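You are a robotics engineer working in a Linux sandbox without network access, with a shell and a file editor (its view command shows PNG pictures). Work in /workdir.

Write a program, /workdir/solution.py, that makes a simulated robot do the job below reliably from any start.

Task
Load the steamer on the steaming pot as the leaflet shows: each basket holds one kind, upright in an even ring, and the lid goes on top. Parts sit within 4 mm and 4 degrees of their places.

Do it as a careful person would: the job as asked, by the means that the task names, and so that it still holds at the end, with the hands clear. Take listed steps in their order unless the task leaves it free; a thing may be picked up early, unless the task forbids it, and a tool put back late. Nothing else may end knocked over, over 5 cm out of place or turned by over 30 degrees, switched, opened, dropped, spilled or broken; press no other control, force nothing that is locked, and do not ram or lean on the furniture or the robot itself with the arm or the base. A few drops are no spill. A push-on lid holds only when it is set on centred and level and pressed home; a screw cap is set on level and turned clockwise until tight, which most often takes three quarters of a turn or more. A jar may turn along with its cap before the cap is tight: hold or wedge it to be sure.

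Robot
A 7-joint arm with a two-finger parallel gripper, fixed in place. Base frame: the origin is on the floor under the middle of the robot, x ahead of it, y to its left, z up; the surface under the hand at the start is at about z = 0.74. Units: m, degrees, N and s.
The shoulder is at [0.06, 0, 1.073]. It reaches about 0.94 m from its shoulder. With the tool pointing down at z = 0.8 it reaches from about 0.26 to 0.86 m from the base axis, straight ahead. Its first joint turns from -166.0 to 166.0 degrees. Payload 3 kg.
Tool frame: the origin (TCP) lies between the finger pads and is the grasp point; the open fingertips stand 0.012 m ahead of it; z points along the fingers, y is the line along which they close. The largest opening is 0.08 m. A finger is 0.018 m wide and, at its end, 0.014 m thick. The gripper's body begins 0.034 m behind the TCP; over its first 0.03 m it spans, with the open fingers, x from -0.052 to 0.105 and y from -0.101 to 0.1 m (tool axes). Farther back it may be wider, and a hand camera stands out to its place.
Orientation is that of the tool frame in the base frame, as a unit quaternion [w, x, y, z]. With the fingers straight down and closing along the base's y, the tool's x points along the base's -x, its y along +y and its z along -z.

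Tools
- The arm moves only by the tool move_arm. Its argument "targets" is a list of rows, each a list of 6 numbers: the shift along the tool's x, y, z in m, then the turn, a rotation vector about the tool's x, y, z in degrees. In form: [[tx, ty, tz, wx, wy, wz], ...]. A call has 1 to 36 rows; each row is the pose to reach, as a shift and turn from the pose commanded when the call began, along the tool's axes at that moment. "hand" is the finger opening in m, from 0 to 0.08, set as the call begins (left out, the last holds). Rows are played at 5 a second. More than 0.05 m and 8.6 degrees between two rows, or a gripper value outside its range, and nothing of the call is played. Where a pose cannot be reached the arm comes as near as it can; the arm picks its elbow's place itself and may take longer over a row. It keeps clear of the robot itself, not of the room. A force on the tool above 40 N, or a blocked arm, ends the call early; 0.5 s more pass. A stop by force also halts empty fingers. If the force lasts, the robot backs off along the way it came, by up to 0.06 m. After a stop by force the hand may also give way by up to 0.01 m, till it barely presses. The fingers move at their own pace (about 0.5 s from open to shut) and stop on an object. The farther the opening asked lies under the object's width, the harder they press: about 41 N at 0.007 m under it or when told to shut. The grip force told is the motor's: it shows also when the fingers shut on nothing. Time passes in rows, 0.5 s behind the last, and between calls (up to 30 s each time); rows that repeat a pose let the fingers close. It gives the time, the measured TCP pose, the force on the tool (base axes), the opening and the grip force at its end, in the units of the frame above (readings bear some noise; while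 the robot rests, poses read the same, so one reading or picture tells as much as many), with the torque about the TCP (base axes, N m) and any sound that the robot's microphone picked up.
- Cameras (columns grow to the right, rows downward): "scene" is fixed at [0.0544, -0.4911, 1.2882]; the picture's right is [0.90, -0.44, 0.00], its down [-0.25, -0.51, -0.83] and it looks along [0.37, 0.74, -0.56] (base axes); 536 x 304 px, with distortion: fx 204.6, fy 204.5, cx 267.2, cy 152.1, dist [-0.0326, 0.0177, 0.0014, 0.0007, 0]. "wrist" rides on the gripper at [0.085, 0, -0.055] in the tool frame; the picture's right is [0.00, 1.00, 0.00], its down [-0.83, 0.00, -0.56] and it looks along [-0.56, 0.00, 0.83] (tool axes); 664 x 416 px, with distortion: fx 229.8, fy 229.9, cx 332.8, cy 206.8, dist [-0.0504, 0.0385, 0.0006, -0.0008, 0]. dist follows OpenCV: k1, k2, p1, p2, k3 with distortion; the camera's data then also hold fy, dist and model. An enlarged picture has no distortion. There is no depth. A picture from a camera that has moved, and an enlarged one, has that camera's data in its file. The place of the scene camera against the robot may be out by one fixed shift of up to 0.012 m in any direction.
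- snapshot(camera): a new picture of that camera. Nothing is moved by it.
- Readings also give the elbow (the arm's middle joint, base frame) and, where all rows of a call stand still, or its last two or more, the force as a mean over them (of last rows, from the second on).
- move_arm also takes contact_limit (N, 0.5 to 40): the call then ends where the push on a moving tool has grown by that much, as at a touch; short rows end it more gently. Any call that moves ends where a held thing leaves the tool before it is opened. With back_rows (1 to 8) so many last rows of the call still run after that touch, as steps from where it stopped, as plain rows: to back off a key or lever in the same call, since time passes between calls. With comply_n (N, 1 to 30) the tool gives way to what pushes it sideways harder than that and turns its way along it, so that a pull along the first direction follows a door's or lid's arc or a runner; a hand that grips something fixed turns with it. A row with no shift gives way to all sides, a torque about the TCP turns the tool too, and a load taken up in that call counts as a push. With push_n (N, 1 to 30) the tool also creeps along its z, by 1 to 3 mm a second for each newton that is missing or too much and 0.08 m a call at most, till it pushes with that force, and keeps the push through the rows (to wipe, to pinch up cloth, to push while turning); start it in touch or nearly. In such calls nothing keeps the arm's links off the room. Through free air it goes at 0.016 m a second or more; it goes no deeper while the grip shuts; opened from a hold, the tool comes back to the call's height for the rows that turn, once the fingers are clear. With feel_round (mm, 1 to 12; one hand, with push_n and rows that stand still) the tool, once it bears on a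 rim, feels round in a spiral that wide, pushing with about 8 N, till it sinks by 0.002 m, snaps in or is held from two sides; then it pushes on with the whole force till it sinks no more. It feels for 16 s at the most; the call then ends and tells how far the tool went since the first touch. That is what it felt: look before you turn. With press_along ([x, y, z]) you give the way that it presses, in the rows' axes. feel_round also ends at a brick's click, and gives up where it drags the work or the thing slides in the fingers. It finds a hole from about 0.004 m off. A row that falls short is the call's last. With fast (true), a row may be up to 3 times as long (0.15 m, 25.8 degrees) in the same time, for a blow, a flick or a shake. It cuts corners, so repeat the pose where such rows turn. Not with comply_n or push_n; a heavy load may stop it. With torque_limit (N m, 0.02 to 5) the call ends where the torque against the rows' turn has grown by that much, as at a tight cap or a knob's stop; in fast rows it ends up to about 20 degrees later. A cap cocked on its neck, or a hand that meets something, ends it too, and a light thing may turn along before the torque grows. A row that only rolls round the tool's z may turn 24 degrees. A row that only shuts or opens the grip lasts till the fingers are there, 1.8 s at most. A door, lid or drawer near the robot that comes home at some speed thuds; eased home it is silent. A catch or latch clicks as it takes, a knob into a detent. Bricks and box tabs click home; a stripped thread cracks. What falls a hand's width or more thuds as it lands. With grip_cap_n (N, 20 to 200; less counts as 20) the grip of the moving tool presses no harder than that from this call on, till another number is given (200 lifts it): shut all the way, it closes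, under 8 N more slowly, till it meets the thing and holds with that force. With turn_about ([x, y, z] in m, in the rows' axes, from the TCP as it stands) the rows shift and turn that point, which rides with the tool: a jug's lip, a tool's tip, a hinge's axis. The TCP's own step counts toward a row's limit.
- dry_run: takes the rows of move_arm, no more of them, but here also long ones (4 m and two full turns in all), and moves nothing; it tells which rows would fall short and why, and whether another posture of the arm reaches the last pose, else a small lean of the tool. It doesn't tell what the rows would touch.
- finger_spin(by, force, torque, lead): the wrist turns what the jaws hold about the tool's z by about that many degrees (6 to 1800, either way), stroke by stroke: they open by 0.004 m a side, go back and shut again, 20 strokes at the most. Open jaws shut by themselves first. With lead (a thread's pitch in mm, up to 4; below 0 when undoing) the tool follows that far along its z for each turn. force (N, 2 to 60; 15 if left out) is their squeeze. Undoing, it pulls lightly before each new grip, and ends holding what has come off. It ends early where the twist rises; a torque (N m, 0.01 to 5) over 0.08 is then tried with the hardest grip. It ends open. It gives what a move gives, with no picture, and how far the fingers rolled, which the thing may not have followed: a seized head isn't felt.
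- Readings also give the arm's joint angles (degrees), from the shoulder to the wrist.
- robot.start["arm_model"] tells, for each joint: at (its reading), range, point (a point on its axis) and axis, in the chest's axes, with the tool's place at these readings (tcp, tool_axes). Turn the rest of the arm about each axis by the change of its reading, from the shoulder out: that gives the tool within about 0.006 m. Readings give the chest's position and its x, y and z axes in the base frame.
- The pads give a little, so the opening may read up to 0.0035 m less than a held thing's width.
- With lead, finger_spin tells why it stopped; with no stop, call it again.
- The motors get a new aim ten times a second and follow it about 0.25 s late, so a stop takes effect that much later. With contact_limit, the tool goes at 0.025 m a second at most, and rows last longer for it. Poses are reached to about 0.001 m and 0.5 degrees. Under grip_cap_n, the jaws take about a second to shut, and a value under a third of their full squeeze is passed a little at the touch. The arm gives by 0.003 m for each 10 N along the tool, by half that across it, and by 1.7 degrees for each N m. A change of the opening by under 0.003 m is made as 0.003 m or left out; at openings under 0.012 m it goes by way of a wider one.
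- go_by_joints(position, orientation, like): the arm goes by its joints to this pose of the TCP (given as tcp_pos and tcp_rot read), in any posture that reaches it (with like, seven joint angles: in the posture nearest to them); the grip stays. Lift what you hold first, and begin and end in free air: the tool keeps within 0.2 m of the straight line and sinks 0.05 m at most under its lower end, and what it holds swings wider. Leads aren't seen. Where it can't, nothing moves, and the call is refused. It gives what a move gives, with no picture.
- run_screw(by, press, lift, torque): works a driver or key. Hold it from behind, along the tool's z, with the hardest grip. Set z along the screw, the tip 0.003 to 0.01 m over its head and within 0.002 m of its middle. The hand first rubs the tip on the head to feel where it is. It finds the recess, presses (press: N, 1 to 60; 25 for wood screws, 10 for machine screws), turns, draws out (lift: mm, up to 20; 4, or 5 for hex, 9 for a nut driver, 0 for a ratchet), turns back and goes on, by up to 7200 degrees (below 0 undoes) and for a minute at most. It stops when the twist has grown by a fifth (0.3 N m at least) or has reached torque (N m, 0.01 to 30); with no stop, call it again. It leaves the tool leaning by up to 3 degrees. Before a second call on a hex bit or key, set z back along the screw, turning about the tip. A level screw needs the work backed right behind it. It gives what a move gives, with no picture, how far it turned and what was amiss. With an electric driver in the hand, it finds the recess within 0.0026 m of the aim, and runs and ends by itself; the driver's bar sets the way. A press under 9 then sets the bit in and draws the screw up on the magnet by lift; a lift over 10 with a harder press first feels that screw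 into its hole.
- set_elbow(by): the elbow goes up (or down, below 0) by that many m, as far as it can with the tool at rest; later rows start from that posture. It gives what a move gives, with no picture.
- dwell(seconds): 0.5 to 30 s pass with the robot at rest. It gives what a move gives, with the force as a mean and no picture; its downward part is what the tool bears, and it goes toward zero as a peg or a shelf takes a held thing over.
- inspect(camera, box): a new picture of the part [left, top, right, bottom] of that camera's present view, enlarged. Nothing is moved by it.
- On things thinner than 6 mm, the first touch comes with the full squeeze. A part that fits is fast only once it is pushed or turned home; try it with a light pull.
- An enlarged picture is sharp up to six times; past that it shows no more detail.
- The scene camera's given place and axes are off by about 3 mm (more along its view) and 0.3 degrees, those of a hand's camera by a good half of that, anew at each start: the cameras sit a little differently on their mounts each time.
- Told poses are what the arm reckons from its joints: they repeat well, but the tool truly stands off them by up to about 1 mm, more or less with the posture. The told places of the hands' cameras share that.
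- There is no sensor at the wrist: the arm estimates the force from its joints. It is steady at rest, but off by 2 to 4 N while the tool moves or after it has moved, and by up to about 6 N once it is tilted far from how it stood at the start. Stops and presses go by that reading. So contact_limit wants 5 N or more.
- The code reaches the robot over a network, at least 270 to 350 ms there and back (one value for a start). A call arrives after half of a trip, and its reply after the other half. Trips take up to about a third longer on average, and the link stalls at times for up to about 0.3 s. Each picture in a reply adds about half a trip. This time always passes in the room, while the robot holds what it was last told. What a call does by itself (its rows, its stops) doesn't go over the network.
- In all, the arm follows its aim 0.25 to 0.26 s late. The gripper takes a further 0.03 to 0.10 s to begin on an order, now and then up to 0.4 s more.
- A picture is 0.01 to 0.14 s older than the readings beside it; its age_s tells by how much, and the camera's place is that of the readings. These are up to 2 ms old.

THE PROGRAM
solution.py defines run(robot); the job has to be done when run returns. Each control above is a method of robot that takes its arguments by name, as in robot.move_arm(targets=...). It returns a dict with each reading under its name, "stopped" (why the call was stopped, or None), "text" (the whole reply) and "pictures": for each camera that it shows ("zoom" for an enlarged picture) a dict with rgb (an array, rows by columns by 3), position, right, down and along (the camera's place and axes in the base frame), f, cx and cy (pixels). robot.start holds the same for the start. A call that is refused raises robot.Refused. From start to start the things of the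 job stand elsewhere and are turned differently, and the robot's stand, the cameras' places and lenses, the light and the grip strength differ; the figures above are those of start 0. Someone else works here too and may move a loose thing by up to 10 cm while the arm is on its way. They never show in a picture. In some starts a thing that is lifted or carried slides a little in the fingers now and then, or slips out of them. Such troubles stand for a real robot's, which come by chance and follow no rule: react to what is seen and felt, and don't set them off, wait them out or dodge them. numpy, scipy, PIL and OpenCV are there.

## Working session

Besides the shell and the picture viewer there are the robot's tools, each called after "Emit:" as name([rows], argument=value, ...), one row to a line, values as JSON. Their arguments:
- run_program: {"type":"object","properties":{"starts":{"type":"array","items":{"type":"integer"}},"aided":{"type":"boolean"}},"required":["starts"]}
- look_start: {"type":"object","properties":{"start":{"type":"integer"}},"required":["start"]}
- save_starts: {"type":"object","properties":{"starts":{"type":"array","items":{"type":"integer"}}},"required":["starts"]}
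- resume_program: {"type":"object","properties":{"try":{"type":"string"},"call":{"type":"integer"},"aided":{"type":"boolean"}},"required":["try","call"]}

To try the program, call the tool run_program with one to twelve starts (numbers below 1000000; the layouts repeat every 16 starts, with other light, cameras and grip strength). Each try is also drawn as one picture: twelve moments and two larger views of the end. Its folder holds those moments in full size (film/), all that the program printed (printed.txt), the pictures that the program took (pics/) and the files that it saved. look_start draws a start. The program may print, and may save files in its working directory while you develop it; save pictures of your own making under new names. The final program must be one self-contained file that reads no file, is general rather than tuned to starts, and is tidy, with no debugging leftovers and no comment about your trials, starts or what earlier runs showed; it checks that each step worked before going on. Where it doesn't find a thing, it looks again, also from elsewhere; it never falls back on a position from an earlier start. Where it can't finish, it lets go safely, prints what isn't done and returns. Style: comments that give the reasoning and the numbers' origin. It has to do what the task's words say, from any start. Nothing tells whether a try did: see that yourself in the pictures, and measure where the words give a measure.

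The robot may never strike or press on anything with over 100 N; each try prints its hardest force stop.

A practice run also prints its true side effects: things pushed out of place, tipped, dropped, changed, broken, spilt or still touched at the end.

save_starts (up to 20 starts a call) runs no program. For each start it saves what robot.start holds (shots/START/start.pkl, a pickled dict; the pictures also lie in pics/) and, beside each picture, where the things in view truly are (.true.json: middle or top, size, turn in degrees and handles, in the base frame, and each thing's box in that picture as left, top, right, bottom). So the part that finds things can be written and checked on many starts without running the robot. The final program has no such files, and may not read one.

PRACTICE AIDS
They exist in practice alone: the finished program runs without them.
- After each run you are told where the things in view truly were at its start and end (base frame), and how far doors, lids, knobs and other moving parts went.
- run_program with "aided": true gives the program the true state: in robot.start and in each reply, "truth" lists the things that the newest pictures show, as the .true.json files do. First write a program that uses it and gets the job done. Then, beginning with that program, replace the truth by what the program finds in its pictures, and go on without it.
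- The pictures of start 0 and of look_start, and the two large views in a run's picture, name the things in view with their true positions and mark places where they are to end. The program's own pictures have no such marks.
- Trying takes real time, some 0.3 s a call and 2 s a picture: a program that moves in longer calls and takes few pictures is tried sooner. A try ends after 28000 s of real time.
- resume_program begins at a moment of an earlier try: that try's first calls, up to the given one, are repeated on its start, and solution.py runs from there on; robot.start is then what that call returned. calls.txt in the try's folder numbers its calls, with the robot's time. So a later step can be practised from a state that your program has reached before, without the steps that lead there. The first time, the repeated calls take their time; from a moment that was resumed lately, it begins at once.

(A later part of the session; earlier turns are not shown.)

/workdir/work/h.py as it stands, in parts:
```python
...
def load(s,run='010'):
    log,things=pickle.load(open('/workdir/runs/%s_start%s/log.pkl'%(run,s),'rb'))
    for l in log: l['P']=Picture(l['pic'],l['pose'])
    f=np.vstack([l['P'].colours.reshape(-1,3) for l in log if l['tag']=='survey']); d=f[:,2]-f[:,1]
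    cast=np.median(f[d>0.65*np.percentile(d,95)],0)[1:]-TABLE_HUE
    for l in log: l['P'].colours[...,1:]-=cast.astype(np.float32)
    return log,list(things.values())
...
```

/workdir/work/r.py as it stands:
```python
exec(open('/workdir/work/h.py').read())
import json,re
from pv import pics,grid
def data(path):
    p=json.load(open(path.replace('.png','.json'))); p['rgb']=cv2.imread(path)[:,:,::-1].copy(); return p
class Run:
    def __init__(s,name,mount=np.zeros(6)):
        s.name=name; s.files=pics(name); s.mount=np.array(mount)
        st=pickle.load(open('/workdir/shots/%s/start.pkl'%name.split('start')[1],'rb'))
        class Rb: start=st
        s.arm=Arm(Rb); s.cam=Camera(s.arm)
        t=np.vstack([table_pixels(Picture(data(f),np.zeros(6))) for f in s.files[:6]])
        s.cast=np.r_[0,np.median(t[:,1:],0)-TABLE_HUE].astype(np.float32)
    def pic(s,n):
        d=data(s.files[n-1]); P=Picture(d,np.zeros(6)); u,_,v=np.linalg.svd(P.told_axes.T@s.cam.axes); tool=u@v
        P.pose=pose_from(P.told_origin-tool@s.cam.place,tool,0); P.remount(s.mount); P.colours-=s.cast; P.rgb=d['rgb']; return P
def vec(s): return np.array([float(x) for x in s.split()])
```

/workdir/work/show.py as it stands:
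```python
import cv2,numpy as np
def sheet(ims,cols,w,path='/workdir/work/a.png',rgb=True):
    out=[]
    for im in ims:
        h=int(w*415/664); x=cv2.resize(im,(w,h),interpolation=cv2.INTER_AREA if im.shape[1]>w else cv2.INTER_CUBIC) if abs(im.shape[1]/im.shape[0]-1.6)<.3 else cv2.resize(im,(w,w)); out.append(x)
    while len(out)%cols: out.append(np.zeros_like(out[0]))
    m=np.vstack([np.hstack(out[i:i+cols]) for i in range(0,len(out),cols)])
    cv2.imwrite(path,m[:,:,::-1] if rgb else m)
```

```bash
cd /workdir && python3 work/odd.py 018_start6 1030 1560; echo; python3 work/odd.py 018_start6 130 200
```

```text
1030.2 c566 p172 let go [502.5 419.3 917.1 170.7 0. 0. ] yellow [502.4 419.3 900. ] tilt 0.3 | err [1.5 0.3 0.5] tt 0
1037.8 c570 p174 measure basket [462.6 426.4 887.6] tilt 0.0 ag 0.99 | err [0.6 0.4 -0.4] tt 0
1037.8 c570 p174 RING [-0.8 0.1 0.6] t0 [-0.7 -0.3 1.4] t0
1047.0 c574 p176 measure yellow [711.7 240.3 750. ] tilt 0.0 ag 0.99 | err [0.7 0.3 0.5] tt 0
1058.7 c582 p178 took [711.7 240.3 767. -50.7 0. 0. ] open 45 gap 28.3 F 2.1 Fs [2.1, 2.2] mid [-0.2 0. 3.6]
1058.7 c583 p178 stopped stopped in row 14: the held thing left the tool; the command F 0.0 gap 0.0277
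1058.7 c583 p178 SOUND '0, -0.0001, 1.073]\nchest axes: [[1.0, -0.0002, 0.0], [0.0002, 1.0, -0.0001], [0.0, 0.0001, 1.0]]\nheard: thud\nstopped in row 14: the held thing left the tool; the commanded pose is now
1065.4 c586 p180 SETBACK the yellow dumpling does not show in the hand ag 0.08
1073.6 c590 p181 SETBACK the yellow dumpling slipped out of the fingers ag 0.08
1127.2 c620 p194 SURVEY h 739.6 mount [-0.1 0.8 0.3 -1.1 1.2 -0.8] pot [462. 425.8 739.6] tilt 0.0 | err [1. 0.8 -0.4] tt 0
 l(72,616)0.90 y(564,60)0.99 y(556,344)0.99 y(768,100)0.50 29017
1136.3 c624 p196 measure basket [462.6 426.3 887.2] tilt 0.0 ag 0.98 | err [0.6 0.3 -0.8] tt 0
1136.3 c624 p196 RING [-0.8 -0.2 0.6] t0 [-0.5 -0.2 1.3] t0
1152.5 c630 p198 measure yellow [574.3 337.9 764.5] tilt 88.3 ag 0.87 | err [0.8 -0.1 -0. ] tt 90
1174.4 c639 p200 took [565.1 337.2 773.1 170. -25. 0. ] open 45 gap 27.4 F 2.5 Fs [2.3, 2.0] mid [-0.3 0. 8.8]
1183.6 c644 p200 let go [637.9 304.4 774.6 118.1 -25. 0. ] yellow [645. 297.4 765.8] tilt 88.3 | err [1.3 -1.5 1.3] tt 90
1189.5 c648 p202 measure yellow [642.2 297.8 764.4] tilt 89.9 ag 0.99 | err [0.5 0.2 -0.6] tt 90
1199.5 c654 p204 stopped stopped in row 1: the held thing left the tool; the commande F 0.2 gap 0.0277
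1204.8 c656 p204 took [636.4 307.8 769.2 120.1 -15. 0. ] open 45 gap 28.0 F 1.6 Fs [0.2, 1.4] mid [-0.5 -0. 5.1]
1212.7 c661 p204 let go [648.8 286.3 771.5 116.1 -15. 0. ] yellow [653.4 275.7 766.8] tilt 89.8 | err [-0.4 -0.3 1.9] tt 90
1218.2 c665 p206 measure yellow [654.2 275.9 764.7] tilt 90.5 ag 0.96 | err [0.3 -0.2 -0.4] tt 90
1235.0 c674 p208 took [648.8 286.7 769.6 -63.5 10. 0. ] open 45 gap 26.9 F 2.8 Fs [2.9, 2.7] mid [0.3 -0. 5.5]
1243.1 c679 p208 let go [656.5 266.8 772.2 -65.8 10. 0. ] yellow [661.7 255. 766.8] tilt 90.3 | err [1.3 0.2 1.7] tt 90
1249.8 c683 p210 measure yellow [661.4 255.6 764.5] tilt 91.8 ag 0.96 | err [1.1 0.8 -0.9] tt 90
1265.8 c692 p212 took [656.4 267. 769.1 113.7 -5. 0. ] open 45 gap 26.6 F 2.6 Fs [3.2, 2.2] mid [-0.4 -0. 5.6]
1274.0 c697 p212 let go [664.3 251.2 772.8 112.6 -5. 0. ] yellow [669. 239.4 767.5] tilt 91.9 | err [0.1 0.7 2. ] tt 90
1280.6 c702 p214 measure yellow [669.8 238.4 764.8] tilt 89.8 ag 0.97 | err [0.7 -0.3 -0.1] tt 90
1299.2 c714 p216 took [664.7 250.3 769.9 113. 0. 0. ] open 45 gap 26.9 F 2.1 Fs [1.3, 1.1, 4.0, 2.6] mid [-0.4 -0. 4.7]
1307.0 c719 p216 let go [668.1 239.7 771.5 111.5 0. 0. ] yellow [672.9 226.4 767.6] tilt 89.8 | err [1.2 -1.2 2.7] tt 90
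1307.0 c719 p216 SETBACK a yellow dumpling will not stand up ag 0.97
1363.0 c751 p230 SURVEY h 739.6 mount [-0.1 0.8 0.3 -1.1 1.2 -0.8] pot [462. 425.8 739.6] tilt 0.0 | err [1. 0.8 -0.4] tt 0
 l(68,616)0.89 y(560,56)0.99 y(664,244)0.99 y(768,100)0.56 28918
1372.7 c755 p232 measure basket [462.7 426.3 887.5] tilt 0.0 ag 0.98 | err [0.7 0.3 -0.5] tt 0
1372.7 c755 p232 RING [-0.9 -0.3 1. ] t0 [-0.5 -0.3 1.6] t0
1382.8 c760 p234 measure yellow [672.9 227.8 764.3] tilt 89.8 ag 0.83 | err [1. 0.2 -0.6] tt 90
1398.6 c769 p236 took [668. 239.8 769.4 -67.9 0. 0. ] open 45 gap 28.6 F 2.8 Fs [2.6, 2.3] mid [1.1 0. 5.2]
1406.8 c774 p236 let go [672.4 227. 771.9 -69.6 0. 0. ] yellow [677.2 214.8 766.2] tilt 89.5 | err [0.7 -0.7 1.3] tt 90
1412.1 c778 p238 measure yellow [677.7 215.3 764.7] tilt 91.9 ag 0.96 | err [1.2 -0.2 -0.8] tt 90
1430.8 c790 p240 took [673.1 227.4 769.3 110.5 0. 0. ] open 45 gap 26.9 F 2.3 Fs [1.5, 1.0, 3.2, 2.2] mid [-0.3 0. 5.6]
1438.7 c795 p240 let go [676.1 215.7 772.8 109.3 0. 0. ] yellow [680.6 202.4 767.6] tilt 92.3 | err [0.6 0.1 2. ] tt 90
1444.1 c799 p242 measure yellow [681. 202.1 764.4] tilt 89.3 ag 0.96 | err [0.8 -0.3 -0.4] tt 90
1458.2 c807 p244 took [676.7 214.3 769.5 -70.3 0. 0. ] open 45 gap 26.6 F 3.2 Fs [2.7, 2.7] mid [0.7 0. 5.2]
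1466.2 c812 p244 let go [680.2 199.4 772. -72.1 0. 0. ] yellow [684.6 186.8 766.2] tilt 89.4 | err [1. -0.4 1.4] tt 90
1471.4 c816 p246 measure yellow [684.4 187.6 764.4] tilt 90.7 ag 0.97 | err [0.8 0.4 -0.8] tt 90
1486.0 c824 p248 took [680.6 199.9 769.3 107. 0. 0. ] open 45 gap 28.3 F 1.3 Fs [2.0, 2.1] mid [-0.8 -0. 4.8]
1494.0 c829 p248 let go [684.2 187.2 771.7 106.8 0. 0. ] yellow [687.6 175. 766.9] tilt 90.6 | err [1.2 -0.1 1.8] tt 90
1499.2 c833 p250 measure yellow [687.6 175.3 764.4] tilt 90.3 ag 0.97 | err [1. 0.1 -0.7] tt 90
1515.4 c842 p252 took [683. 189.2 769.1 -63.1 -20. 0. ] open 45 gap 28.6 F 2.5 Fs [1.9, 2.3] mid [1.3 0. 4.6]
1526.9 c847 p252 let go [681.2 188. 771.5 -72.8 45. 0. ] yellow [678.8 187.1 757.2] tilt 26.8 | err [-1.5 15. 6. ] tt 0
1526.9 c847 p252 SETBACK a yellow dumpling will not stand up ag 0.82
1526.9 c847 p252 Traceback (most recent call last):
 File "solution.py", line 1899, in run
 try: _run(_Robot(robot))
 ~~~~^^^^^^^^^^^^^^^
 File "solution.py", line 1832, in run
 steps[0][1]()
 ~~~~~~~~~~~^^
 File "solution.py", line 1729, in fill
 self.bring(min(spare, key=lambda piece: apart(piece.foot, free)), free)
 ~~~~~~~~~~^^^^^^^^^^^^^^^^^^^^^^^^^^^^^^^^^^^^^^^^^^^^^^^^^^^^^^^^^^^^^
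 File "solution.py", line 1677, in bring
 raise Setback(f"a {piece.kind.name} will not stand up")
 ~~~~~~~^^^^^^^^^^^^^^^^^^^^^^^^^^^^^^^^^^^^^^^^^^
 File "solution.py", line 1860, in g
 r=f(*a,**k); after(r,*a,**k); return r
 ~~~~~^^^^^^^^^^
 File "solution.py", line 1882, in _sb
 if _state['sb']>4: raise RuntimeError('too many setbacks')
 ^^^^^^^^^^^^^^^^^^^^^^^^^^^^^^^^^^^^^^^
RuntimeError: too many setbacks


 136.3 c73 p27 took [498.6 260.6 767. 53.6 0. 0. ] open 45 gap 28.0 F 3.0 Fs [2.8, 3.2] mid [0.3 0. 3.3]
 145.6 c78 p27 let go [712.2 240.2 768.4 50.2 0. 0. ] yellow [711.6 240.2 750.9] tilt 0.1 | err [0.6 0.3 1.4] tt 0
 151.9 c82 p29 measure yellow [547.7 359.9 754.3] tilt 89.7 ag 0.92 | err [-0.1 -0.1 -0.6] tt 90
 169.0 c91 p31 took [539.9 367.9 759. 134.5 -20. 0. ] open 45 gap 28.8 F 3.3 Fs [2.5, 3.8] mid [0.4 -0. 5.5]
 180.9 c96 p31 let go [560.2 54.5 762.1 96.4 -20. 0. ] yellow [561.6 42.2 756.7] tilt 89.6 | err [0.9 -0.4 1.8] tt 90
 193.0 c101 p33 measure basket [364.7 612.1 739.6] tilt 0.0 ag 0.97 | err [0.7 0.1 -0.4] tt 0
```

```bash
cd /workdir && python3 work/odd.py 018_start9 0 2000 | cut -c1-190 | head -120
```

```text
 82.3 c44 p20 SURVEY h 740.3 mount [1. -0.5 -0.5 -1.1 0.2 -0.7] pot [388.8 431.5 740.3] tilt 0.0 | err [-0.2 0.5 0.3] tt 0
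 l(20,608)0.89 b(156,772)0.85 b(296,608)0.84 b(164,476)0.82 w(492,84)0.88 w(604,324)0.84 w(760,328)0.82 w(328,208)0.77 g(424,296)0.80 g(524,436)0.75 g(212,340)0.74 g(796,208)0.72 y(472,152)0
 90.1 c48 p22 measure green [425.1 294.3 746.2] tilt 29.0 ag 1.00 | err [0.4 0.5 -0.1] tt 27
 106.9 c56 p24 took [422. 297.8 760.4 132.2 -5. 0. ] open 52 gap 33.5 F 1.5 Fs [2.0, 3.0] mid [-3.1 0. 2. ]
 116.2 c61 p24 let go [489.7 232.9 768.7 118.9 -20. 0. ] green [489.9 233.5 755.2] tilt 14.0 | err [-0.9 1.5 5.2] tt 0
 123.1 c65 p26 measure green [528.8 434.8 763.8] tilt 134.7 ag 1.00 | err [0.1 -0.3 0.6] tt 135
 138.1 c73 p28 took [523.1 440.1 760.2 148.5 -10. 0. ] open 52 gap 34.5 F 1.9 Fs [4.5, 1.7] mid [-1. 0. 4.8]
 149.1 c78 p28 let go [676.7 250.3 771.4 112.2 -10. 0. ] green [678.2 242.7 775.9] tilt 134.4 | err [-0. -0.2 2.7] tt 135
 155.6 c82 p30 fit_lying ag 0.11 yellow [568. 268. 750.] tilt 0.0
 155.6 c82 p30 SETBACK the yellow dumpling is not where it was ag 0.11
 245.4 c129 p50 SURVEY h 740.2 mount [0.8 -0.4 -0.4 -1.5 0.3 -1.1] pot [388.9 431.6 740.2] tilt 0.0 | err [-0.1 0.6 0.2] tt 0
 l(20,608)0.89 b(160,476)0.84 b(164,768)0.80 b(292,612)0.76 w(492,84)0.88 w(604,320)0.84 w(760,328)0.82 w(328,208)0.81 g(488,232)0.90 g(676,248)0.87 g(212,340)0.73 g(796,212)0.72 y(472,152)0
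 255.3 c134 p52 measure yellow [518.7 282.4 750.5] tilt 0.0 ag 1.00 | err [-0.4 0.4 1. ] tt 0
 268.2 c142 p54 took [518.6 282.4 767.5 73.2 0. 0. ] open 45 gap 27.7 F 2.0 Fs [2.2, 2.4] mid [-0.2 0. 2.9]
 277.1 c147 p54 let go [584. 207.8 768.5 81.7 0. 0. ] yellow [583.8 207.9 752.2] tilt 0.0 | err [-0.2 -1.1 2.7] tt 0
 288.8 c152 p56 measure basket [293.4 611.5 740.1] tilt 0.0 ag 0.97 | err [0.4 -0.5 0.1] tt 0
 303.2 c160 p58 took [293.4 687.2 781.1 180. 0. 0. ] open 30 gap 4.9 F 24.8 Fs [25.0, 24.7] mid [-1.3 74.7 15.1]
 306.4 c162 p59 held: mid [-0.9 74.9 16.3] axis [ 0.2 0.4 -57.3] basket [387.1 432.7 823.1] tilt 0.5 ag 0.96 F 25.0 | err [-0.7 0.7 0.1] tt 0
 313.9 c167 p59 let go [389.3 506.6 833.1 180.3 0.2 0.4] basket [390.1 431.8 792.7] tilt 0.4 | err [-0.1 0.7 0.7] tt 0
 321.9 c171 p61 measure basket [390.1 431.5 792. ] tilt 0.0 ag 0.98 | err [0.1 0.5 0. ] tt 0
 321.9 c171 p61 STACKED [1.3 -0.1 51.8]
 330.5 c175 p63 measure basket [389.7 431.4 791.7] tilt 0.0 ag 0.98 | err [-0.3 0.4 -0.3] tt 0
 330.5 c175 p63 RING
 338.3 c179 p65 measure white [604. 322.1 750.5] tilt 0.1 ag 1.00 | err [-0. 0.1 0.5] tt 0
 351.8 c188 p67 took [604. 322.1 766.5 86.3 0. 0. ] open 56 gap 36.7 F 2.8 Fs [3.1, 3.1] mid [-1. 0. 1.3]
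 358.1 c191 p68 held: mid [-1. 0. 2.] axis [ 0.2 0.1 -57.3] white [431.6 431.3 854.8] tilt 0.4 ag 0.97 F 2.6 | err [0.5 0.4 -0.2] tt 0
 365.7 c195 p68 let go [429.7 431.7 821.2 0.5 0. 0. ] white [430.7 432.3 805.1] tilt 0.3 | err [-0.4 0.3 1.1] tt 0
 375.0 c200 p70 measure basket [389.7 431.7 791.8] tilt 0.0 ag 0.95 | err [-0.3 0.7 -0.2] tt 0
 375.0 c200 p70 RING [-0.5 -0. 0.6] t0
 383.4 c204 p72 measure white [328.5 206. 740.1] tilt 0.2 ag 1.00 | err [-0.5 -0. 0.1] tt 0
 396.3 c212 p74 took [328.5 206. 756.1 222.1 0. 0. ] open 56 gap 37.8 F 2.3 Fs [1.2, 2.1] mid [0.2 0. -0.3]
 404.0 c215 p75 held: mid [0.2 0. 0.5] axis [ 0.5 0. -57.3] white [389.4 472.5 854.3] tilt 0.3 ag 0.97 F 2.2 | err [0.4 0.4 -0.7] tt 0
 412.2 c219 p75 let go [389.3 472.9 819.9 90.5 0. 0. ] white [389. 473.5 804.8] tilt 0.7 | err [-0. -0.7 0.8] tt 0
 420.1 c223 p77 measure basket [389.7 431.3 792. ] tilt 0.0 ag 0.98 | err [-0.3 0.3 -0. ] tt 0
 420.1 c223 p77 RING [-0.5 0.6 1.1] t0 [-0.4 1.2 0.9] t0
 430.8 c228 p79 measure white [496.8 88. 747.3] tilt 27.9 ag 1.00 | err [-0.5 -0.3 0.5] tt 27
 446.4 c237 p81 took [491.9 83.2 761.8 45. -20. 0. ] open 56 gap 36.7 F 2.5 Fs [2.8, 2.8] mid [0.1 -0. 2. ]
 457.1 c243 p81 let go [480.3 56.2 758.8 37.6 5. 0. ] white [481. 56.3 742.5] tilt 3.3 | err [-0.8 -0.1 2.5] tt 0
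 463.9 c248 p83 measure white [480.7 56.6 739.8] tilt 0.1 ag 1.00 | err [-0.3 0.6 -0.2] tt 0
 479.4 c257 p85 took [480.7 56.6 755.8 36.8 0. 0. ] open 56 gap 37.1 F 2.2 Fs [3.5, 2.6] mid [0.2 0. 1.5]
 484.7 c259 p86 held: mid [0.2 0. 1.9] axis [ 0.2 0.5 -57.3] white [349.9 431.1 855.4] tilt 0.5 ag 0.97 F 3.5 | err [-0.2 0.2 -0.6] tt 0
 492.7 c263 p86 let go [348.8 430.9 821.4 0.5 0. 0. ] white [348.2 430.8 804.6] tilt 0.5 | err [0.3 -0. 0.6] tt 0
 500.7 c267 p88 measure basket [389.8 431.6 792. ] tilt 0.0 ag 0.92 | err [-0.2 0.6 -0. ] tt 0
 500.7 c267 p88 RING [-0.9 -0.1 1.1] t0 [-0.7 0.6 0.7] t0 [-0.7 0. 0.6] t0
 510.6 c271 p90 measure white [765.8 331.8 740.2] tilt 0.2 ag 1.00 | err [-0.2 -0.2 0.2] tt 0
 524.1 c279 p92 took [765.8 331.8 756.2 96.2 0. 0. ] open 56 gap 37.4 F 2.1 Fs [2.6, 1.9] mid [-0.4 0. 2.2]
 529.4 c281 p93 held: mid [-0.3 0. 2.8] axis [ 0.4 0.3 -57.3] white [390.1 390.5 854.6] tilt 0.5 ag 1.00 F 2.5 | err [0.1 0.4 -0.4] tt 0
 536.8 c285 p93 let go [390.2 390.2 822.2 90.5 0. 0. ] white [390.8 391.4 804.5] tilt 0.4 | err [0.7 0.3 0.5] tt 0
 544.6 c289 p95 measure basket [389.8 431. 792. ] tilt 0.0 ag 0.98 | err [-0.2 0. 0. ] tt 0
 544.6 c289 p95 RING [-0.6 0.3 1.2] t0 [-0.2 0.9 0.9] t0 [-0.6 0.5 0.7] t0 [-0.6 1. 0.6] t0
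 558.0 c295 p97 measure basket [159.3 477.6 739.4] tilt 0.0 ag 0.97 | err [0.3 0.6 -0.6] tt 0
 573.4 c304 p99 took [83.6 477.6 780.4 90. 0. 0. ] open 30 gap 6.2 F 25.3 Fs [24.8, 24.9] mid [-0.7 -75.3 15.7]
 577.3 c306 p100 held: mid [ 1.3 -75.3 16.7] axis [-0.7 -0.4 -57.3] basket [388. 432.8 870. ] tilt 0.8 ag 0.97 F 25.3 | err [0.3 0.6 -1. ] tt 1
 585.1 c311 p100 let go [375.3 505.8 881.3 11.3 -0.7 -0.4] basket [389.2 431. 840.3] tilt 0.3 | err [-0.8 0.2 0.3] tt 0
 592.9 c315 p102 measure basket [389.5 431.6 839.6] tilt 0.0 ag 0.97 | err [-0.5 0.6 -0.4] tt 0
 592.9 c315 p102 STACKED [0.6 -0. 99.5]
 602.8 c320 p104 measure basket [389.8 431.3 839.9] tilt 0.0 ag 0.98 | err [-0.2 0.3 -0.1] tt 0
 602.8 c320 p104 RING
 612.5 c324 p106 measure green [489.2 234.6 749.9] tilt 0.1 ag 1.00 | err [0.2 -0.4 0.4] tt 0
 625.5 c333 p108 took [489.2 234.6 767.4 105.9 0. 0. ] open 52 gap 33.5 F 3.0 Fs [3.7, 3.4] mid [-0.6 0. 3.6]
 632.6 c336 p109 held: mid [-0.5 0. 4.4] axis [ 0. 0. -57.3] green [431.7 431.7 903.3] tilt 0.4 ag 0.94 F 3.2 | err [0.6 -0.3 -1.2] tt 0
 640.5 c340 p109 let go [430.3 431.5 870.4 0.3 0. 0. ] green [430.1 431.4 852.7] tilt 0.2 | err [1.1 -0.7 0.2] tt 0
 650.8 c346 p111 measure basket [389.5 431.4 840. ] tilt 0.0 ag 0.89 | err [-0.5 0.4 -0. ] tt 0
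 650.8 c346 p111 RING [-1.4 0.2 -0.7] t0
 663.2 c352 p113 measure green [208.5 339.4 739.7] tilt 0.1 ag 0.99 | err [0.6 0.4 0.2] tt 0
 677.9 c362 p115 took [208.6 339.4 757.2 14.3 0. 0. ] open 52 gap 34.6 F 1.9 Fs [4.8, 11.1] mid [0.1 0. 4.2]
 684.8 c365 p116 held: mid [0. 0. 4.5] axis [-0.2 0.2 -57.3] green [388.9 473.3 902.8] tilt 0.3 ag 0.94 F 1.9 | err [-0.1 0.3 0.3] tt 0
 693.1 c369 p116 let go [389.3 472.4 870.6 90.3 0. 0. ] green [389.8 471.9 852.5] tilt 0.4 | err [0.7 -1. 0. ] tt 0
 702.2 c374 p118 measure basket [389.6 431.1 840.1] tilt 0.0 ag 0.97 | err [-0.4 0.1 0.1] tt 0
 702.2 c374 p118 RING [-1.3 0.1 -0.4] t0 [-0.2 -0.2 -1.1] t0
 711.5 c378 p120 measure green [675.8 241. 770.9] tilt 113.7 ag 0.81 | err [2. 1.1 2.1] tt 135
 727.9 c388 p122 took [678.1 254.7 770.2 80.2 35. 0. ] open 52 gap 34.1 F 1.3 Fs [3.1, 1.6] mid [-2.1 0. 3.9]
 738.1 c393 p122 let go [671.6 256.5 774.5 83. -25. 0. ] green [670.9 250. 764.3] tilt 53.9 | err [ 4.2 -16.3 9.9] tt 135
 745.6 c398 p124 fit_lying ag 0.47 green [668. 281.5 758. ] tilt 38.5
 745.6 c398 p124 measure green [668. 281.5 758. ] tilt 38.5 ag 0.47 | err [4.1 -4.5 6.4] tt 135
 754.4 c403 p126 confirm ag 0.43
 764.9 c410 p126 took [671.5 274.5 771.1 -63.3 15. 0. ] open 52 gap 33.1 F 3.0 Fs [2.6, 1.2, 2.6, 2.6] mid [-0.5 0. 2.4]
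 775.9 c416 p126 let go [667.6 265. 768.9 -66.5 -15. 0. ] green [667.8 265.3 755.8] tilt 8.4 | err [-1.4 0.4 7.1] tt 135
 781.7 c420 p128 fit_lying ag 0.42 green [662.4 265.3 764.1] tilt 87.3
 781.7 c420 p128 measure green [662.4 265.3 764.1] tilt 87.3 ag 0.42 | err [5.8 -3.1 1.7] tt 135
 790.5 c425 p130 confirm ag 0.51
 796.0 c428 p130 took [675.9 259.9 769. -21.8 30. 0. ] open 52 gap 33.1 F 2.8 Fs [2.8, 3.0] mid [-0.7 -0. 4.1]
 806.0 c433 p130 let go [677.6 252.3 773.7 -7.9 -25. 0. ] green [672.5 253.8 759.2] tilt 31.8 | err [7.1 0.8 8.5] tt 135
 813.2 c438 p132 measure green [676.4 252.9 760.1] tilt 45.1 ag 0.92 | err [-6.4 -2. 7.3] tt 135
 827.7 c446 p134 took [668.9 250.7 772.5 16.3 -5. 0. ] open 52 gap 33.8 F 2.0 Fs [1.9, 2.4] mid [1.7 -0. 3.4]
 837.9 c451 p134 let go [675.2 251.6 769.1 -7.6 30. 0. ] green [674.6 251.8 755.6] tilt 9.8 | err [5.2 -0.9 6.9] tt 135
 843.9 c455 p136 measure green [671.8 252.8 759.5] tilt 49.7 ag 0.69 | err [-6.2 0.9 5.9] tt 135
 862.4 c465 p138 took [661.7 253.8 770.8 -5.7 -25. 0. ] open 52 gap 33.9 F 1.3 Fs [1.8, 1.7] mid [1. 0. 2.2]
 872.0 c470 p138 let go [665.6 259.8 768.8 -6.7 15. 0. ] green [666.3 259.8 755.7] tilt 9.9 | err [-2.2 0.1 6. ] tt 180
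 872.0 c470 p138 SETBACK a green dumpling will not stand up ag 1.00
 929.7 c500 p151 SURVEY h 740.2 mount [0.8 -0.4 -0.4 -1.5 0.3 -1.1] pot [388.9 431.6 740.2] tilt 0.0 | err [-0.1 0.6 0.2] tt 0
 l(20,608)0.89 b(156,772)0.85 g(668,260)0.91 g(796,208)0.72 y(400,236)0.85 y(472,152)0.82 y(584,208)0.80 y(572,72)0.79 y(644,68)0.52 65685
 938.8 c504 p153 measure basket [389.5 431.5 839.5] tilt 0.0 ag 0.98 | err [-0.5 0.5 -0.5] tt 0
 938.8 c504 p153 RING [-0.1 -0.1 -0.8] t0 [-1.6 -0.2 0.1] t0
 948.1 c508 p155 measure green [666. 260. 760.1] tilt 0.0 ag 0.96 | err [0. 0. 10.6] tt 180
 960.8 c516 p157 took [666. 260. 775.6 190.5 0. 0. ] open 52 gap 34.7 F 1.6 Fs [2.3, 1.8] mid [-0.3 -0. 2. ]
 967.4 c519 p158 SETBACK the green dumpling does not show in the hand ag 0.42
 982.1 c526 p158 let go [180.3 456.1 756.8 195.3 0. 0. ] green [180.3 455.7 743.5] tilt 0.5 | err [0.4 -0.2 4. ] tt 180
1041.3 c557 p172 SURVEY h 740.2 mount [0.8 -0.4 -0.4 -1.5 0.3 -1.1] pot [388.9 431.6 740.2] tilt 0.0 | err [-0.1 0.6 0.2] tt 0
 l(20,608)0.89 b(156,772)0.84 g(180,456)0.84 g(796,208)0.73 y(472,152)0.88 y(400,236)0.81 y(584,208)0.80 y(576,72)0.79 y(644,68)0.53 44324
1051.4 c561 p174 measure basket [389.5 431.5 839.5] tilt 0.0 ag 0.96 | err [-0.5 0.5 -0.5] tt 0
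1051.4 c561 p174 RING [0. -0. -1.] t0 [-1.5 -0.1 -0. ] t0
1061.7 c565 p176 measure green [180.1 456.4 750.1] tilt 0.1 ag 0.83 | err [0.1 0.5 10.6] tt 180
1075.0 c574 p178 took [180.1 456.5 765.6 0.3 0. 0. ] open 52 gap 33.7 F 2.0 Fs [2.4, 2.3] mid [-0. -0. 1.8]
1078.7 c576 p179 held: mid [-0. 0. 1.9] axis [-0.4 0.1 -57.3] green [348.9 431.9 902.5] tilt 0.3 ag 0.43 F 2.0 | err [-0.1 -0.1 10. ] tt 180
1086.3 c580 p179 let go [348.5 431.2 867.6 0.3 0. 0. ] green [347.8 431.6 854.4] tilt 0.1 | err [-0.2 -0.4 1.9] tt 180
1094.2 c584 p181 measure basket [389.4 431.6 839.9] tilt 0.0 ag 0.97 | err [-0.6 0.6 -0.1] tt 0
1102.1 c588 p183 RING [-0.2 0.6 10.4] t0 [-1.4 0.2 -0.9] t0 [-0. 0.2 -1.2] t0
1108.3 c592 p185 measure green [348.4 431.8 862.6] tilt 0.2 ag 0.96 | err [0.4 -0.2 10.1] tt 180
1125.8 c600 p187 took [348.4 431.8 880.1 175.3 0. 0. ] open 52 gap 33.5 F 2.2 Fs [2.3, 1.8] mid [-1. -0. 4.4]
1127.2 c602 p188 held: mid [-3.4 0. 8.7] axis [-0.8 0.1 -57.3] green [345.2 432.9 899.3] tilt 0.7 ag 0.56 F 2.6 | err [-3. -0.2 6.8] tt 180
1134.6 c606 p188 let go [351.8 431.4 874.8 180.3 0. 0. ] green [348.1 431.5 854.6] tilt 0.4 | err [-2. -0.5 2.1] tt 180
1142.3 c610 p190 measure basket [389.7 431.5 839.8] tilt 0.0 ag 0.94 | err [-0.3 0.5 -0.2] tt 0
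1150.3 c614 p192 RING [1.7 0.7 10.5] t0 [-1.7 -0. -0.4] t0 [-0.4 0.1 -0.9] t0
1156.9 c618 p194 measure green [350.5 432. 862.6] tilt 0.1 ag 0.90 | err [0.4 0. 10.1] tt 180
1173.2 c625 p195 took [350.4 432. 878.1 1.4 0. 0. ] open 52 gap 34.5 F 2.2 Fs [1.4, 1.3] mid [-0. 0. 2.3]
1174.5 c627 p196 held: mid [-2.6 0. 6.4] axis [-0.9 0.4 -57.3] green [351.9 431.3 900.1] tilt 1.0 ag 0.66 F 1.5 | err [3.1 0.4 6.6] tt 180
1182.0 c631 p196 let go [346.1 431.2 872.5 0.3 0. 0. ] green [348.6 430.7 854.6] tilt 0.8 | err [2.8 -0.3 2.1] tt 180
1190.1 c635 p198 measure basket [389.4 431.4 839.6] tilt 0.0 ag 0.94 | err [-0.6 0.4 -0.4] tt 0
1199.3 c639 p200 RING [-2.4 -0.3 10.9] t0 [-1.4 0.2 -1.1] t0 [-0.1 0.2 -1.3] t0
```

```bash
cd /workdir && cat work/t17.py work/h.py work/pv.py; grep -A1 SURVEY runs/018_start9/dev.txt | head -3; nproc
```

```text
exec(open('/workdir/work/r.py').read())
import sys
from multiprocessing import Pool
def mount(name):
    l=[x for x in open('/workdir/runs/%s/dev.txt'%name) if 'SURVEY' in x][0]; return vec(re.search(r'mount \[([^\]]*)\]',l)[1])*MM
def cases(name):
    n=0; out=[]
    for l in open('/workdir/runs/%s/dev.txt'%name):
        if 'STACKED' in l: n+=1
        m=re.search(r'p(\d+) measure basket \[([^\]]*)\] tilt \S+ turn (\S+)',l)
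        if m: last=(int(m[1]),vec(m[2])*MM,float(m[3]))
        if ' RING ' in l: out.append((name,n,*last))
    return out
names=sys.argv[1].split(','); R={k:Run(k,mount(k)) for k in names}
def one(c):
    name,n,p,foot,turn=c; kind,count=LAYERS[n-1]
    pics=[R[name].pic(p-1),R[name].pic(p)]
    sc=Scene(); b=Thing(BASKET,foot,UP,turn); sc.stack=[b]
    P=b.at(BASKET_FLOOR)+RING_RADIUS*heading(b.turn+(np.arange(count)+.5)*360/count)
    t0=time.time(); sc.loaded=dumplings_in(b,kind,pics); fits=[]
    for g in sc.loaded:
        f,a=find_dumpling(sc.singled_out(pics,g),g,sc.ground_under(g)); d=apart(f.foot,g.foot)*1e3
        if a>.4: g.foot,g.axis=f.foot,f.axis
        fits.append((f,a,d))
    return '%s p%d %s %.1fs '%(name[-2:],p,kind.name[0],time.time()-t0)+' '.join('%s t%.0f a%.2f d%.0f'%(np.round((t.foot-min(P,key=lambda p:apart(p,t.foot)))*1e3,1),t.tilt,a,d) for t,a,d in fits)
if __name__=='__main__':
    C=[c for k in names for c in cases(k) if str(c[1]) in sys.argv[2]]
    with Pool(2) as pool:
        for r in pool.map(one,C): print(r)
import sys,pickle,time,glob,os; sys.path.insert(0,'/workdir/work')
from show import sheet
for _f in sorted(glob.glob('/workdir/src/p*.py')): exec(compile(open(_f).read(),_f,'exec'))
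np.set_printoptions(precision=2,suppress=True,linewidth=200)
KIND={k:v for k,v in [('steaming pot',POT),('bamboo basket',BASKET),('white bun',WHITE),('round green dumpling',GREEN),('open yellow dumpling',YELLOW)]}
def load(s,run='010'):
    log,things=pickle.load(open('/workdir/runs/%s_start%s/log.pkl'%(run,s),'rb'))
    for l in log: l['P']=Picture(l['pic'],l['pose'])
    f=np.vstack([l['P'].colours.reshape(-1,3) for l in log if l['tag']=='survey']); d=f[:,2]-f[:,1]
    cast=np.median(f[d>0.65*np.percentile(d,95)],0)[1:]-TABLE_HUE
    for l in log: l['P'].colours[...,1:]-=cast.astype(np.float32)
    return log,list(things.values())
def truth_thing(t):
    k=KIND.get(t['name'],LID); return Thing(k,np.array(t['centre'])-k.height/2*UP,UP.copy(),t['yaw'])
def draw(rgb,P,t,col=(255,0,0)):
    im=np.ascontiguousarray(rgb).copy()
    for r,h,_ in t.kind.rims:
        for p in P.project(t.circle(r,h,90)[0]): cv2.circle(im,tuple(int(round(v)) for v in p),1,col,-1)
    for piece in t.kind.outline:
        pts=P.project(np.vstack([t.circle(r,h,36)[0] for r,h in piece])); cv2.polylines(im,[cv2.convexHull((pts*16).astype(np.int32))],True,col,1,cv2.LINE_AA,4)
    if t.kind.outline: cv2.line(im,*[tuple(int(v) for v in P.project(t.at(h))) for h in (0,t.kind.height)],(0,0,255),1)
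    return im
STARTS=[0,1,3,5,6,9,10,14]
import sys,cv2,glob,numpy as np
def pics(run):
    f=sorted(glob.glob('/workdir/runs/%s/pics/*.png'%run),key=lambda x:int(x.split('/')[-1].split('_')[0]))
    return [x for x in f if not x.split('/')[-1].startswith('000')]
def fitin(im,w,h):
    s=min(w/im.shape[1],h/im.shape[0]); x=cv2.resize(im,None,fx=s,fy=s,interpolation=cv2.INTER_AREA); o=np.zeros((h,w,3),np.uint8); x=x[:h,:w]; o[:x.shape[0],:x.shape[1]]=x; return o
def grid(ims,cols=3,w=480,h=400,path='/workdir/work/a.png'):
    ims=[fitin(i,w,h) for i in ims]
    while len(ims)%cols: ims.append(np.zeros_like(ims[0]))
    cv2.imwrite(path,np.vstack([np.hstack(ims[i:i+cols]) for i in range(0,len(ims),cols)]))
if __name__=='__main__':
    ims=[]
    for a in sys.argv[1:]:
        run,ns=a.split(':'); P=pics(run)
        ims+=[cv2.imread(P[int(n)-1]) for n in ns.split(',')]
    print([i.shape for i in ims]); grid(ims)
  82.3 c44 p20 SURVEY h 740.3 mount [ 1.  -0.5 -0.5 -1.1  0.2 -0.7] pot [388.8 431.5 740.3] tilt 0.0 turn -45.4  | err [-0.2  0.5  0.3] true tilt 0 yaw -45.0 
   l(20,608)0.89 b(156,772)0.85 b(296,608)0.84 b(164,476)0.82 w(492,84)0.88 w(604,324)0.84 w(760,328)0.82 w(328,208)0.77 g(424,296)0.80 g(524,436)0.75 g(212,340)0.74 g(796,208)0.72 y(472,152)0.86 y(568,268)0.83 y(400,236)0.82 y(572,72)0.79 y(644,68)0.51 50766
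--
2
```

```bash
cd /workdir && python3 work/odd.py 018_start6 515 620; python3 work/odd.py 018_start9 1200 2000 | cut -c1-150 | grep -v "basket\|RING" | head -50
```

```text
 523.2 c286 p86 measure basket [463.1 425.8 839.7] tilt 0.0 ag 0.99 | err [1.1 0.8 -0.3] tt 0
 523.2 c286 p86 RING
 532.6 c290 p88 measure green [551.9 225.7 749.8] tilt 0.1 ag 0.83 | err [0.9 -0.3 0.3] tt 0
 536.0 c294 p89 stopped stopped in row 4: the force on the tool changed by as much a F 0.1 gap 0.0521
 538.6 c294 p89 STOP stopped in row 4: the force on the tool changed by as much as was asked; the commanded pose now lies on the row's line, as far along as the tool got goal [551.9 225.7 765.3 90.7 0. 0. ] at 
 538.6 c294 p89 SETBACK the arm stopped: stopped in row 4: the force on the tool changed by as much as was asked; the commanded pose now lies on the row's line, as far along as the tool got ag 1.00
 594.6 c326 p103 SURVEY h 739.6 mount [-0.1 0.8 0.3 -1.1 1.2 -0.8] pot [462. 425.8 739.6] tilt 0.0 | err [1. 0.8 -0.4] tt 0
 l(76,616)0.89 b(232,752)0.72 g(672,104)0.90 g(552,224)0.89 g(848,328)0.78 g(488,132)0.69 y(564,52)0.99 y(712,240)0.82 y(504,228)0.74 y(360,220)0.57 y(768,100)0.53 34439
 605.4 c330 p105 measure basket [463.1 425.5 839.6] tilt 0.0 ag 0.98 | err [1.1 0.5 -0.4] tt 0
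 605.4 c330 p105 RING
 615.3 c336 p107 measure green [551.4 225.7 749.5] tilt 0.0 ag 1.00 | err [0.4 -0.3 -0. ] tt 0
1205.6 c643 p202 measure green [346.2 430.8 862.6] tilt 0.2 ag 0.97 | err [0.2 -0.2 10.1] tt 180
1223.5 c651 p204 took [346.2 430.8 880.1 181.6 0. 0. ] open 52 gap 34.3 F 1.1 Fs [1.2, 18.2] mid [-0.9 0. 3.4]
1224.8 c653 p205 held: mid [-3.3 0. 8. ] axis [-0.5 -0.3 -57.3] green [345.4 431.9 898.9] tilt 0.3 ag 0.61 F 1.5 | err [-2.6 -0.1 6.4] tt 180
1232.4 c657 p205 let go [351.7 431.2 873.7 180.3 0. 0. ] green [349.2 431.7 853.7] tilt 0.4 | err [-1.9 -0.3 1.2] tt 180
1254.8 c669 p211 measure green [348.8 430.5 863.5] tilt 18.7 ag 0.82 | err [1.8 0.9 10.3] tt 180
1268.3 c675 p213 stopped stopped in row 1: the held thing left the tool; the commande F 0.3 gap 0.0341
1278.1 c680 p213 took [353.4 432.3 878.2 1.3 20. 0. ] open 52 gap 33.4 F 1.4 Fs [0.3, 0.0, 2.7, 2.2] mid [-0.5 0. 2.6]
1289.7 c685 p213 let go [187.5 367.9 759.6 10.8 0. 0. ] green [188. 366.4 745.7] tilt 10.1 | err [0.6 0.6 7. ] tt 135
1297.6 c691 p215 measure green [190.1 368. 748.3] tilt 40.8 ag 0.61 | err [-5.4 -0. 6.3] tt 135
1309.0 c697 p217 confirm ag 0.57
1315.2 c701 p217 took [180.3 368. 760.4 180.3 35. 0. ] open 52 gap 34.1 F 2.0 Fs [2.4, 1.9] mid [-1.2 0. 1.4]
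1326.9 c707 p217 let go [169.2 376.3 757.5 194. 0. 0. ] green [170.1 375.2 743.3] tilt 5.2 | err [1.8 5. 4.7] tt 135
1334.1 c711 p219 fit_lying ag 0.39 green [170.1 375.2 743.3] tilt 5.2
1334.1 c711 p219 SETBACK the green dumpling is not where it was ag 0.39
1395.2 c743 p233 SURVEY h 740.2 mount [0.8 -0.4 -0.4 -1.5 0.3 -1.1] pot [388.9 431.6 740.2] tilt 0.0 | err [-0.1 0.6 0.2] tt 0
 l(20,608)0.89 b(164,768)0.75 g(796,212)0.72 g(164,364)0.40 y(472,152)0.84 y(584,208)0.82 y(400,236)0.79 y(572,72)0.78 y(644,68)0.48 38130
1416.9 c752 p237 measure green [165.1 373.3 749. ] tilt 42.1 ag 0.86 | err [-0.4 -6.3 6.7] tt 135
1433.2 c761 p239 took [166.3 365.9 761.7 98.6 -5. 0. ] open 52 gap 34.1 F 2.1 Fs [3.9, 2.5] mid [1.6 0. 2.7]
1442.4 c766 p239 let go [171.4 378.6 759.1 103.4 25. 0. ] green [171.4 379.2 745.6] tilt 12.1 | err [-0. -0.8 6.7] tt 135
1448.3 c770 p241 measure green [174.8 379.7 750.6] tilt 50.2 ag 1.00 | err [-4.5 -5.8 6.9] tt 135
1462.5 c778 p243 took [169.2 373.2 762.3 49.1 -5. 0. ] open 52 gap 33.8 F 2.3 Fs [1.8, 2.1] mid [1.6 0. 2.5]
1472.3 c783 p243 let go [173.9 377.8 759.4 43.4 30. 0. ] green [175.4 378.2 746. ] tilt 15.2 | err [0.5 1.7 7. ] tt 135
1479.8 c788 p245 measure green [173.4 377.1 750.9] tilt 51.5 ag 0.89 | err [-1.6 -7.8 6.9] tt 135
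1495.3 c797 p247 took [171.2 368.8 762.4 74.6 -5. 0. ] open 52 gap 33.7 F 1.7 Fs [3.4, 1.9] mid [0.3 -0. 3.3]
1504.8 c802 p247 let go [176.6 418. 759.8 74.4 35. 0. ] green [176.1 418.9 745.8] tilt 11.7 | err [3.4 14.1 7. ] tt 135
1511.2 c806 p249 measure green [170.5 392.3 763. ] tilt 131.4 ag 1.00 | err [0.2 1. 0.4] tt 135
1529.6 c815 p251 took [172.7 406.1 759.9 81.2 45. 0. ] open 52 gap 33.9 F 1.3 Fs [2.0, 1.9] mid [-1.8 0. 7.1]
1539.8 c820 p251 let go [159.1 499.5 767.6 78.8 -25. 0. ] green [156.9 492.8 755.5] tilt 61.4 | err [5.3 29.3 7.4] tt 0
1545.7 c824 p253 measure green [154.7 476.2 739.7] tilt 0.1 ag 0.96 | err [0.7 0.2 -0.8] tt 0
1558.8 c833 p255 took [154.7 476.2 757.2 -5.8 0. 0. ] open 52 gap 33.5 F 2.1 Fs [3.7, 1.8] mid [0.9 0. 4. ]
1562.7 c835 p256 held: mid [0.9 0. 4.2] axis [-0.6 0.1 -57.3] green [347.7 431.7 901.8] tilt 0.4 ag 0.91 F 2.3 | err [0.9 -0.3 -0.7] tt 0
1570.5 c839 p256 let go [349.2 431.2 869.9 0.3 0. 0. ] green [348.3 431.7 852.3] tilt 0.6 | err [0.5 -0.3 -0.2] tt 0
1593.2 c849 p260 measure green [800.6 211.7 740.2] tilt 0.0 ag 0.99 | err [-0.4 -0.3 0.7] tt 0
1607.6 c859 p262 took [800.6 211.7 755.7 4.4 0. 0. ] open 52 gap 33.7 F 2.9 Fs [4.0, 2.7] mid [-0.1 -0. 2.2]
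1614.6 c862 p263 held: mid [-0.1 0. 2.5] axis [-0.8 0.3 -57.3] green [390.2 391.8 902.8] tilt 0.6 ag 0.94 F 2.4 | err [0.2 -0. -0.7] tt 0
1622.2 c866 p263 let go [389.9 390.3 868.6 90.3 0. 0. ] green [390.2 390.2 853. ] tilt 0.9 | err [-0. -0.7 0.5] tt 0
1656.2 c882 p269 took [235. 766.3 781. 90. 0. 0. ] open 30 gap 5.7 F 24.5 Fs [24.6, 24.8] mid [-0.5 75.9 15.3]
1677.7 c893 p272 STACKED [-0.7 0.8 147.7]
1694.7 c901 p276 measure yellow [397.9 235.6 750.1] tilt 0.0 ag 1.00 | err [-0.1 0.6 0.6] tt 0
1694.7 c901 p276 Traceback (most recent call last):
 File "solution.py", line 1899, in run
 try: _run(_Robot(robot))
 ~~~~^^^^^^^^^^^^^^^
 File "solution.py", line 1832, in run
 steps[0][1]()
 ~~~~~~~~~~~^^
 File "solution.py", line 1729, in fill
 self.bring(min(spare, key=lambda piece: apart(piece.foot, free)), free)
 ~~~~~~~~~~^^^^^^^^^^^^^^^^^^^^^^^^^^^^^^^^^^^^^^^^^^^^^^^^^^^^^^^^^^^^^
 File "solution.py", line 1673, in bring
```

```bash
cd /workdir && grep "STOP" runs/018_start6/dev.txt | cut -c150-600; ls runs/018_start6; sed -n 290,296p runs/018_start6/calls.txt | cut -c1-400; python3 work/pv.py 018_start6:87,88,89,106,107,108
```

```text
long as the tool got goal [551.9 225.7 765.3  90.7   0.    0. ] at [552.  226.1 792.4  90.5   0.1   0.1] [7.6, 28.8, 15.4, 127.4, -17.2, 25.8, -53.7] [0.5, 0.7, 1.4] "stopped in row 4: the force on the tool changed by as much as was asked; the commanded pose now lies on the row's line, as far along as the tool got"
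calls.txt
dev.txt
film
film.png
pics
printed.txt
solution.py
290 532.9 s inspect
291 534.7 s move_arm
292 536.0 s move_arm
293 536.3 s inspect
294 538.6 s move_arm
295 539.9 s move_arm
296 543.1 s move_arm
[(415, 664, 3), (415, 664, 3), (415, 664, 3), (415, 664, 3), (415, 664, 3), (415, 664, 3)]
```

View /workdir/work/a.png

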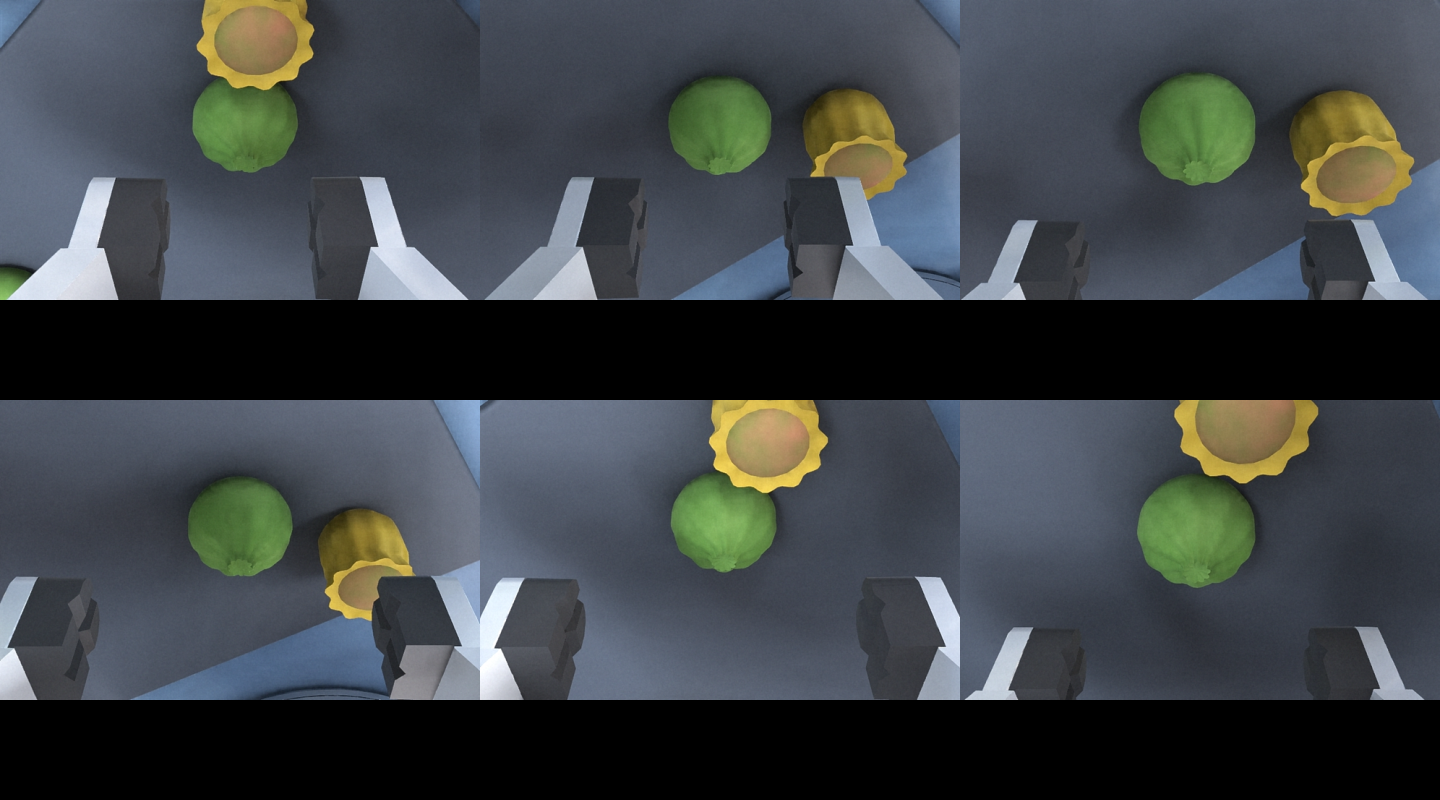

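```bash
cd /workdir && ls shots | tr '\n' ' '; python3 - <<'E'
import json,glob
f=sorted(glob.glob('shots/9/pics/*scene.true.json'))[0]
T=json.load(open(f))
T=T if isinstance(T,list) else T.get('things',T)
for t in T: print({k:v for k,v in t.items() if k!='box'}) if 'dumpl' not in t['name'] and 'bun' not in t['name'] else None
E
```

```text
0 1 10 11 12 13 14 15 16 17 18 19 2 20 21 22 23 24 25 26 27 28 29 3 30 31 32 33 34 35 4 5 6 7 8 9 {'name': 'steaming pot', 'centre': [0.389, 0.431, 0.77], 'size': [0.164, 0.212, 0.06], 'yaw': -45.0, 'tilt': 0, 'foot_top_z': [0.74, 0.8]}
{'name': 'bamboo basket', 'centre': [0.293, 0.612, 0.768], 'size': [0.158, 0.158, 0.056], 'yaw': -45.0, 'tilt': 0, 'foot_top_z': [0.74, 0.796]}
{'name': 'bamboo basket', 'centre': [0.159, 0.766, 0.768], 'size': [0.158, 0.158, 0.056], 'yaw': -4.0, 'tilt': 0, 'foot_top_z': [0.74, 0.796]}
{'name': 'bamboo basket', 'centre': [0.159, 0.477, 0.768], 'size': [0.158, 0.158, 0.056], 'yaw': 35.0, 'tilt': 0, 'foot_top_z': [0.74, 0.796]}
```

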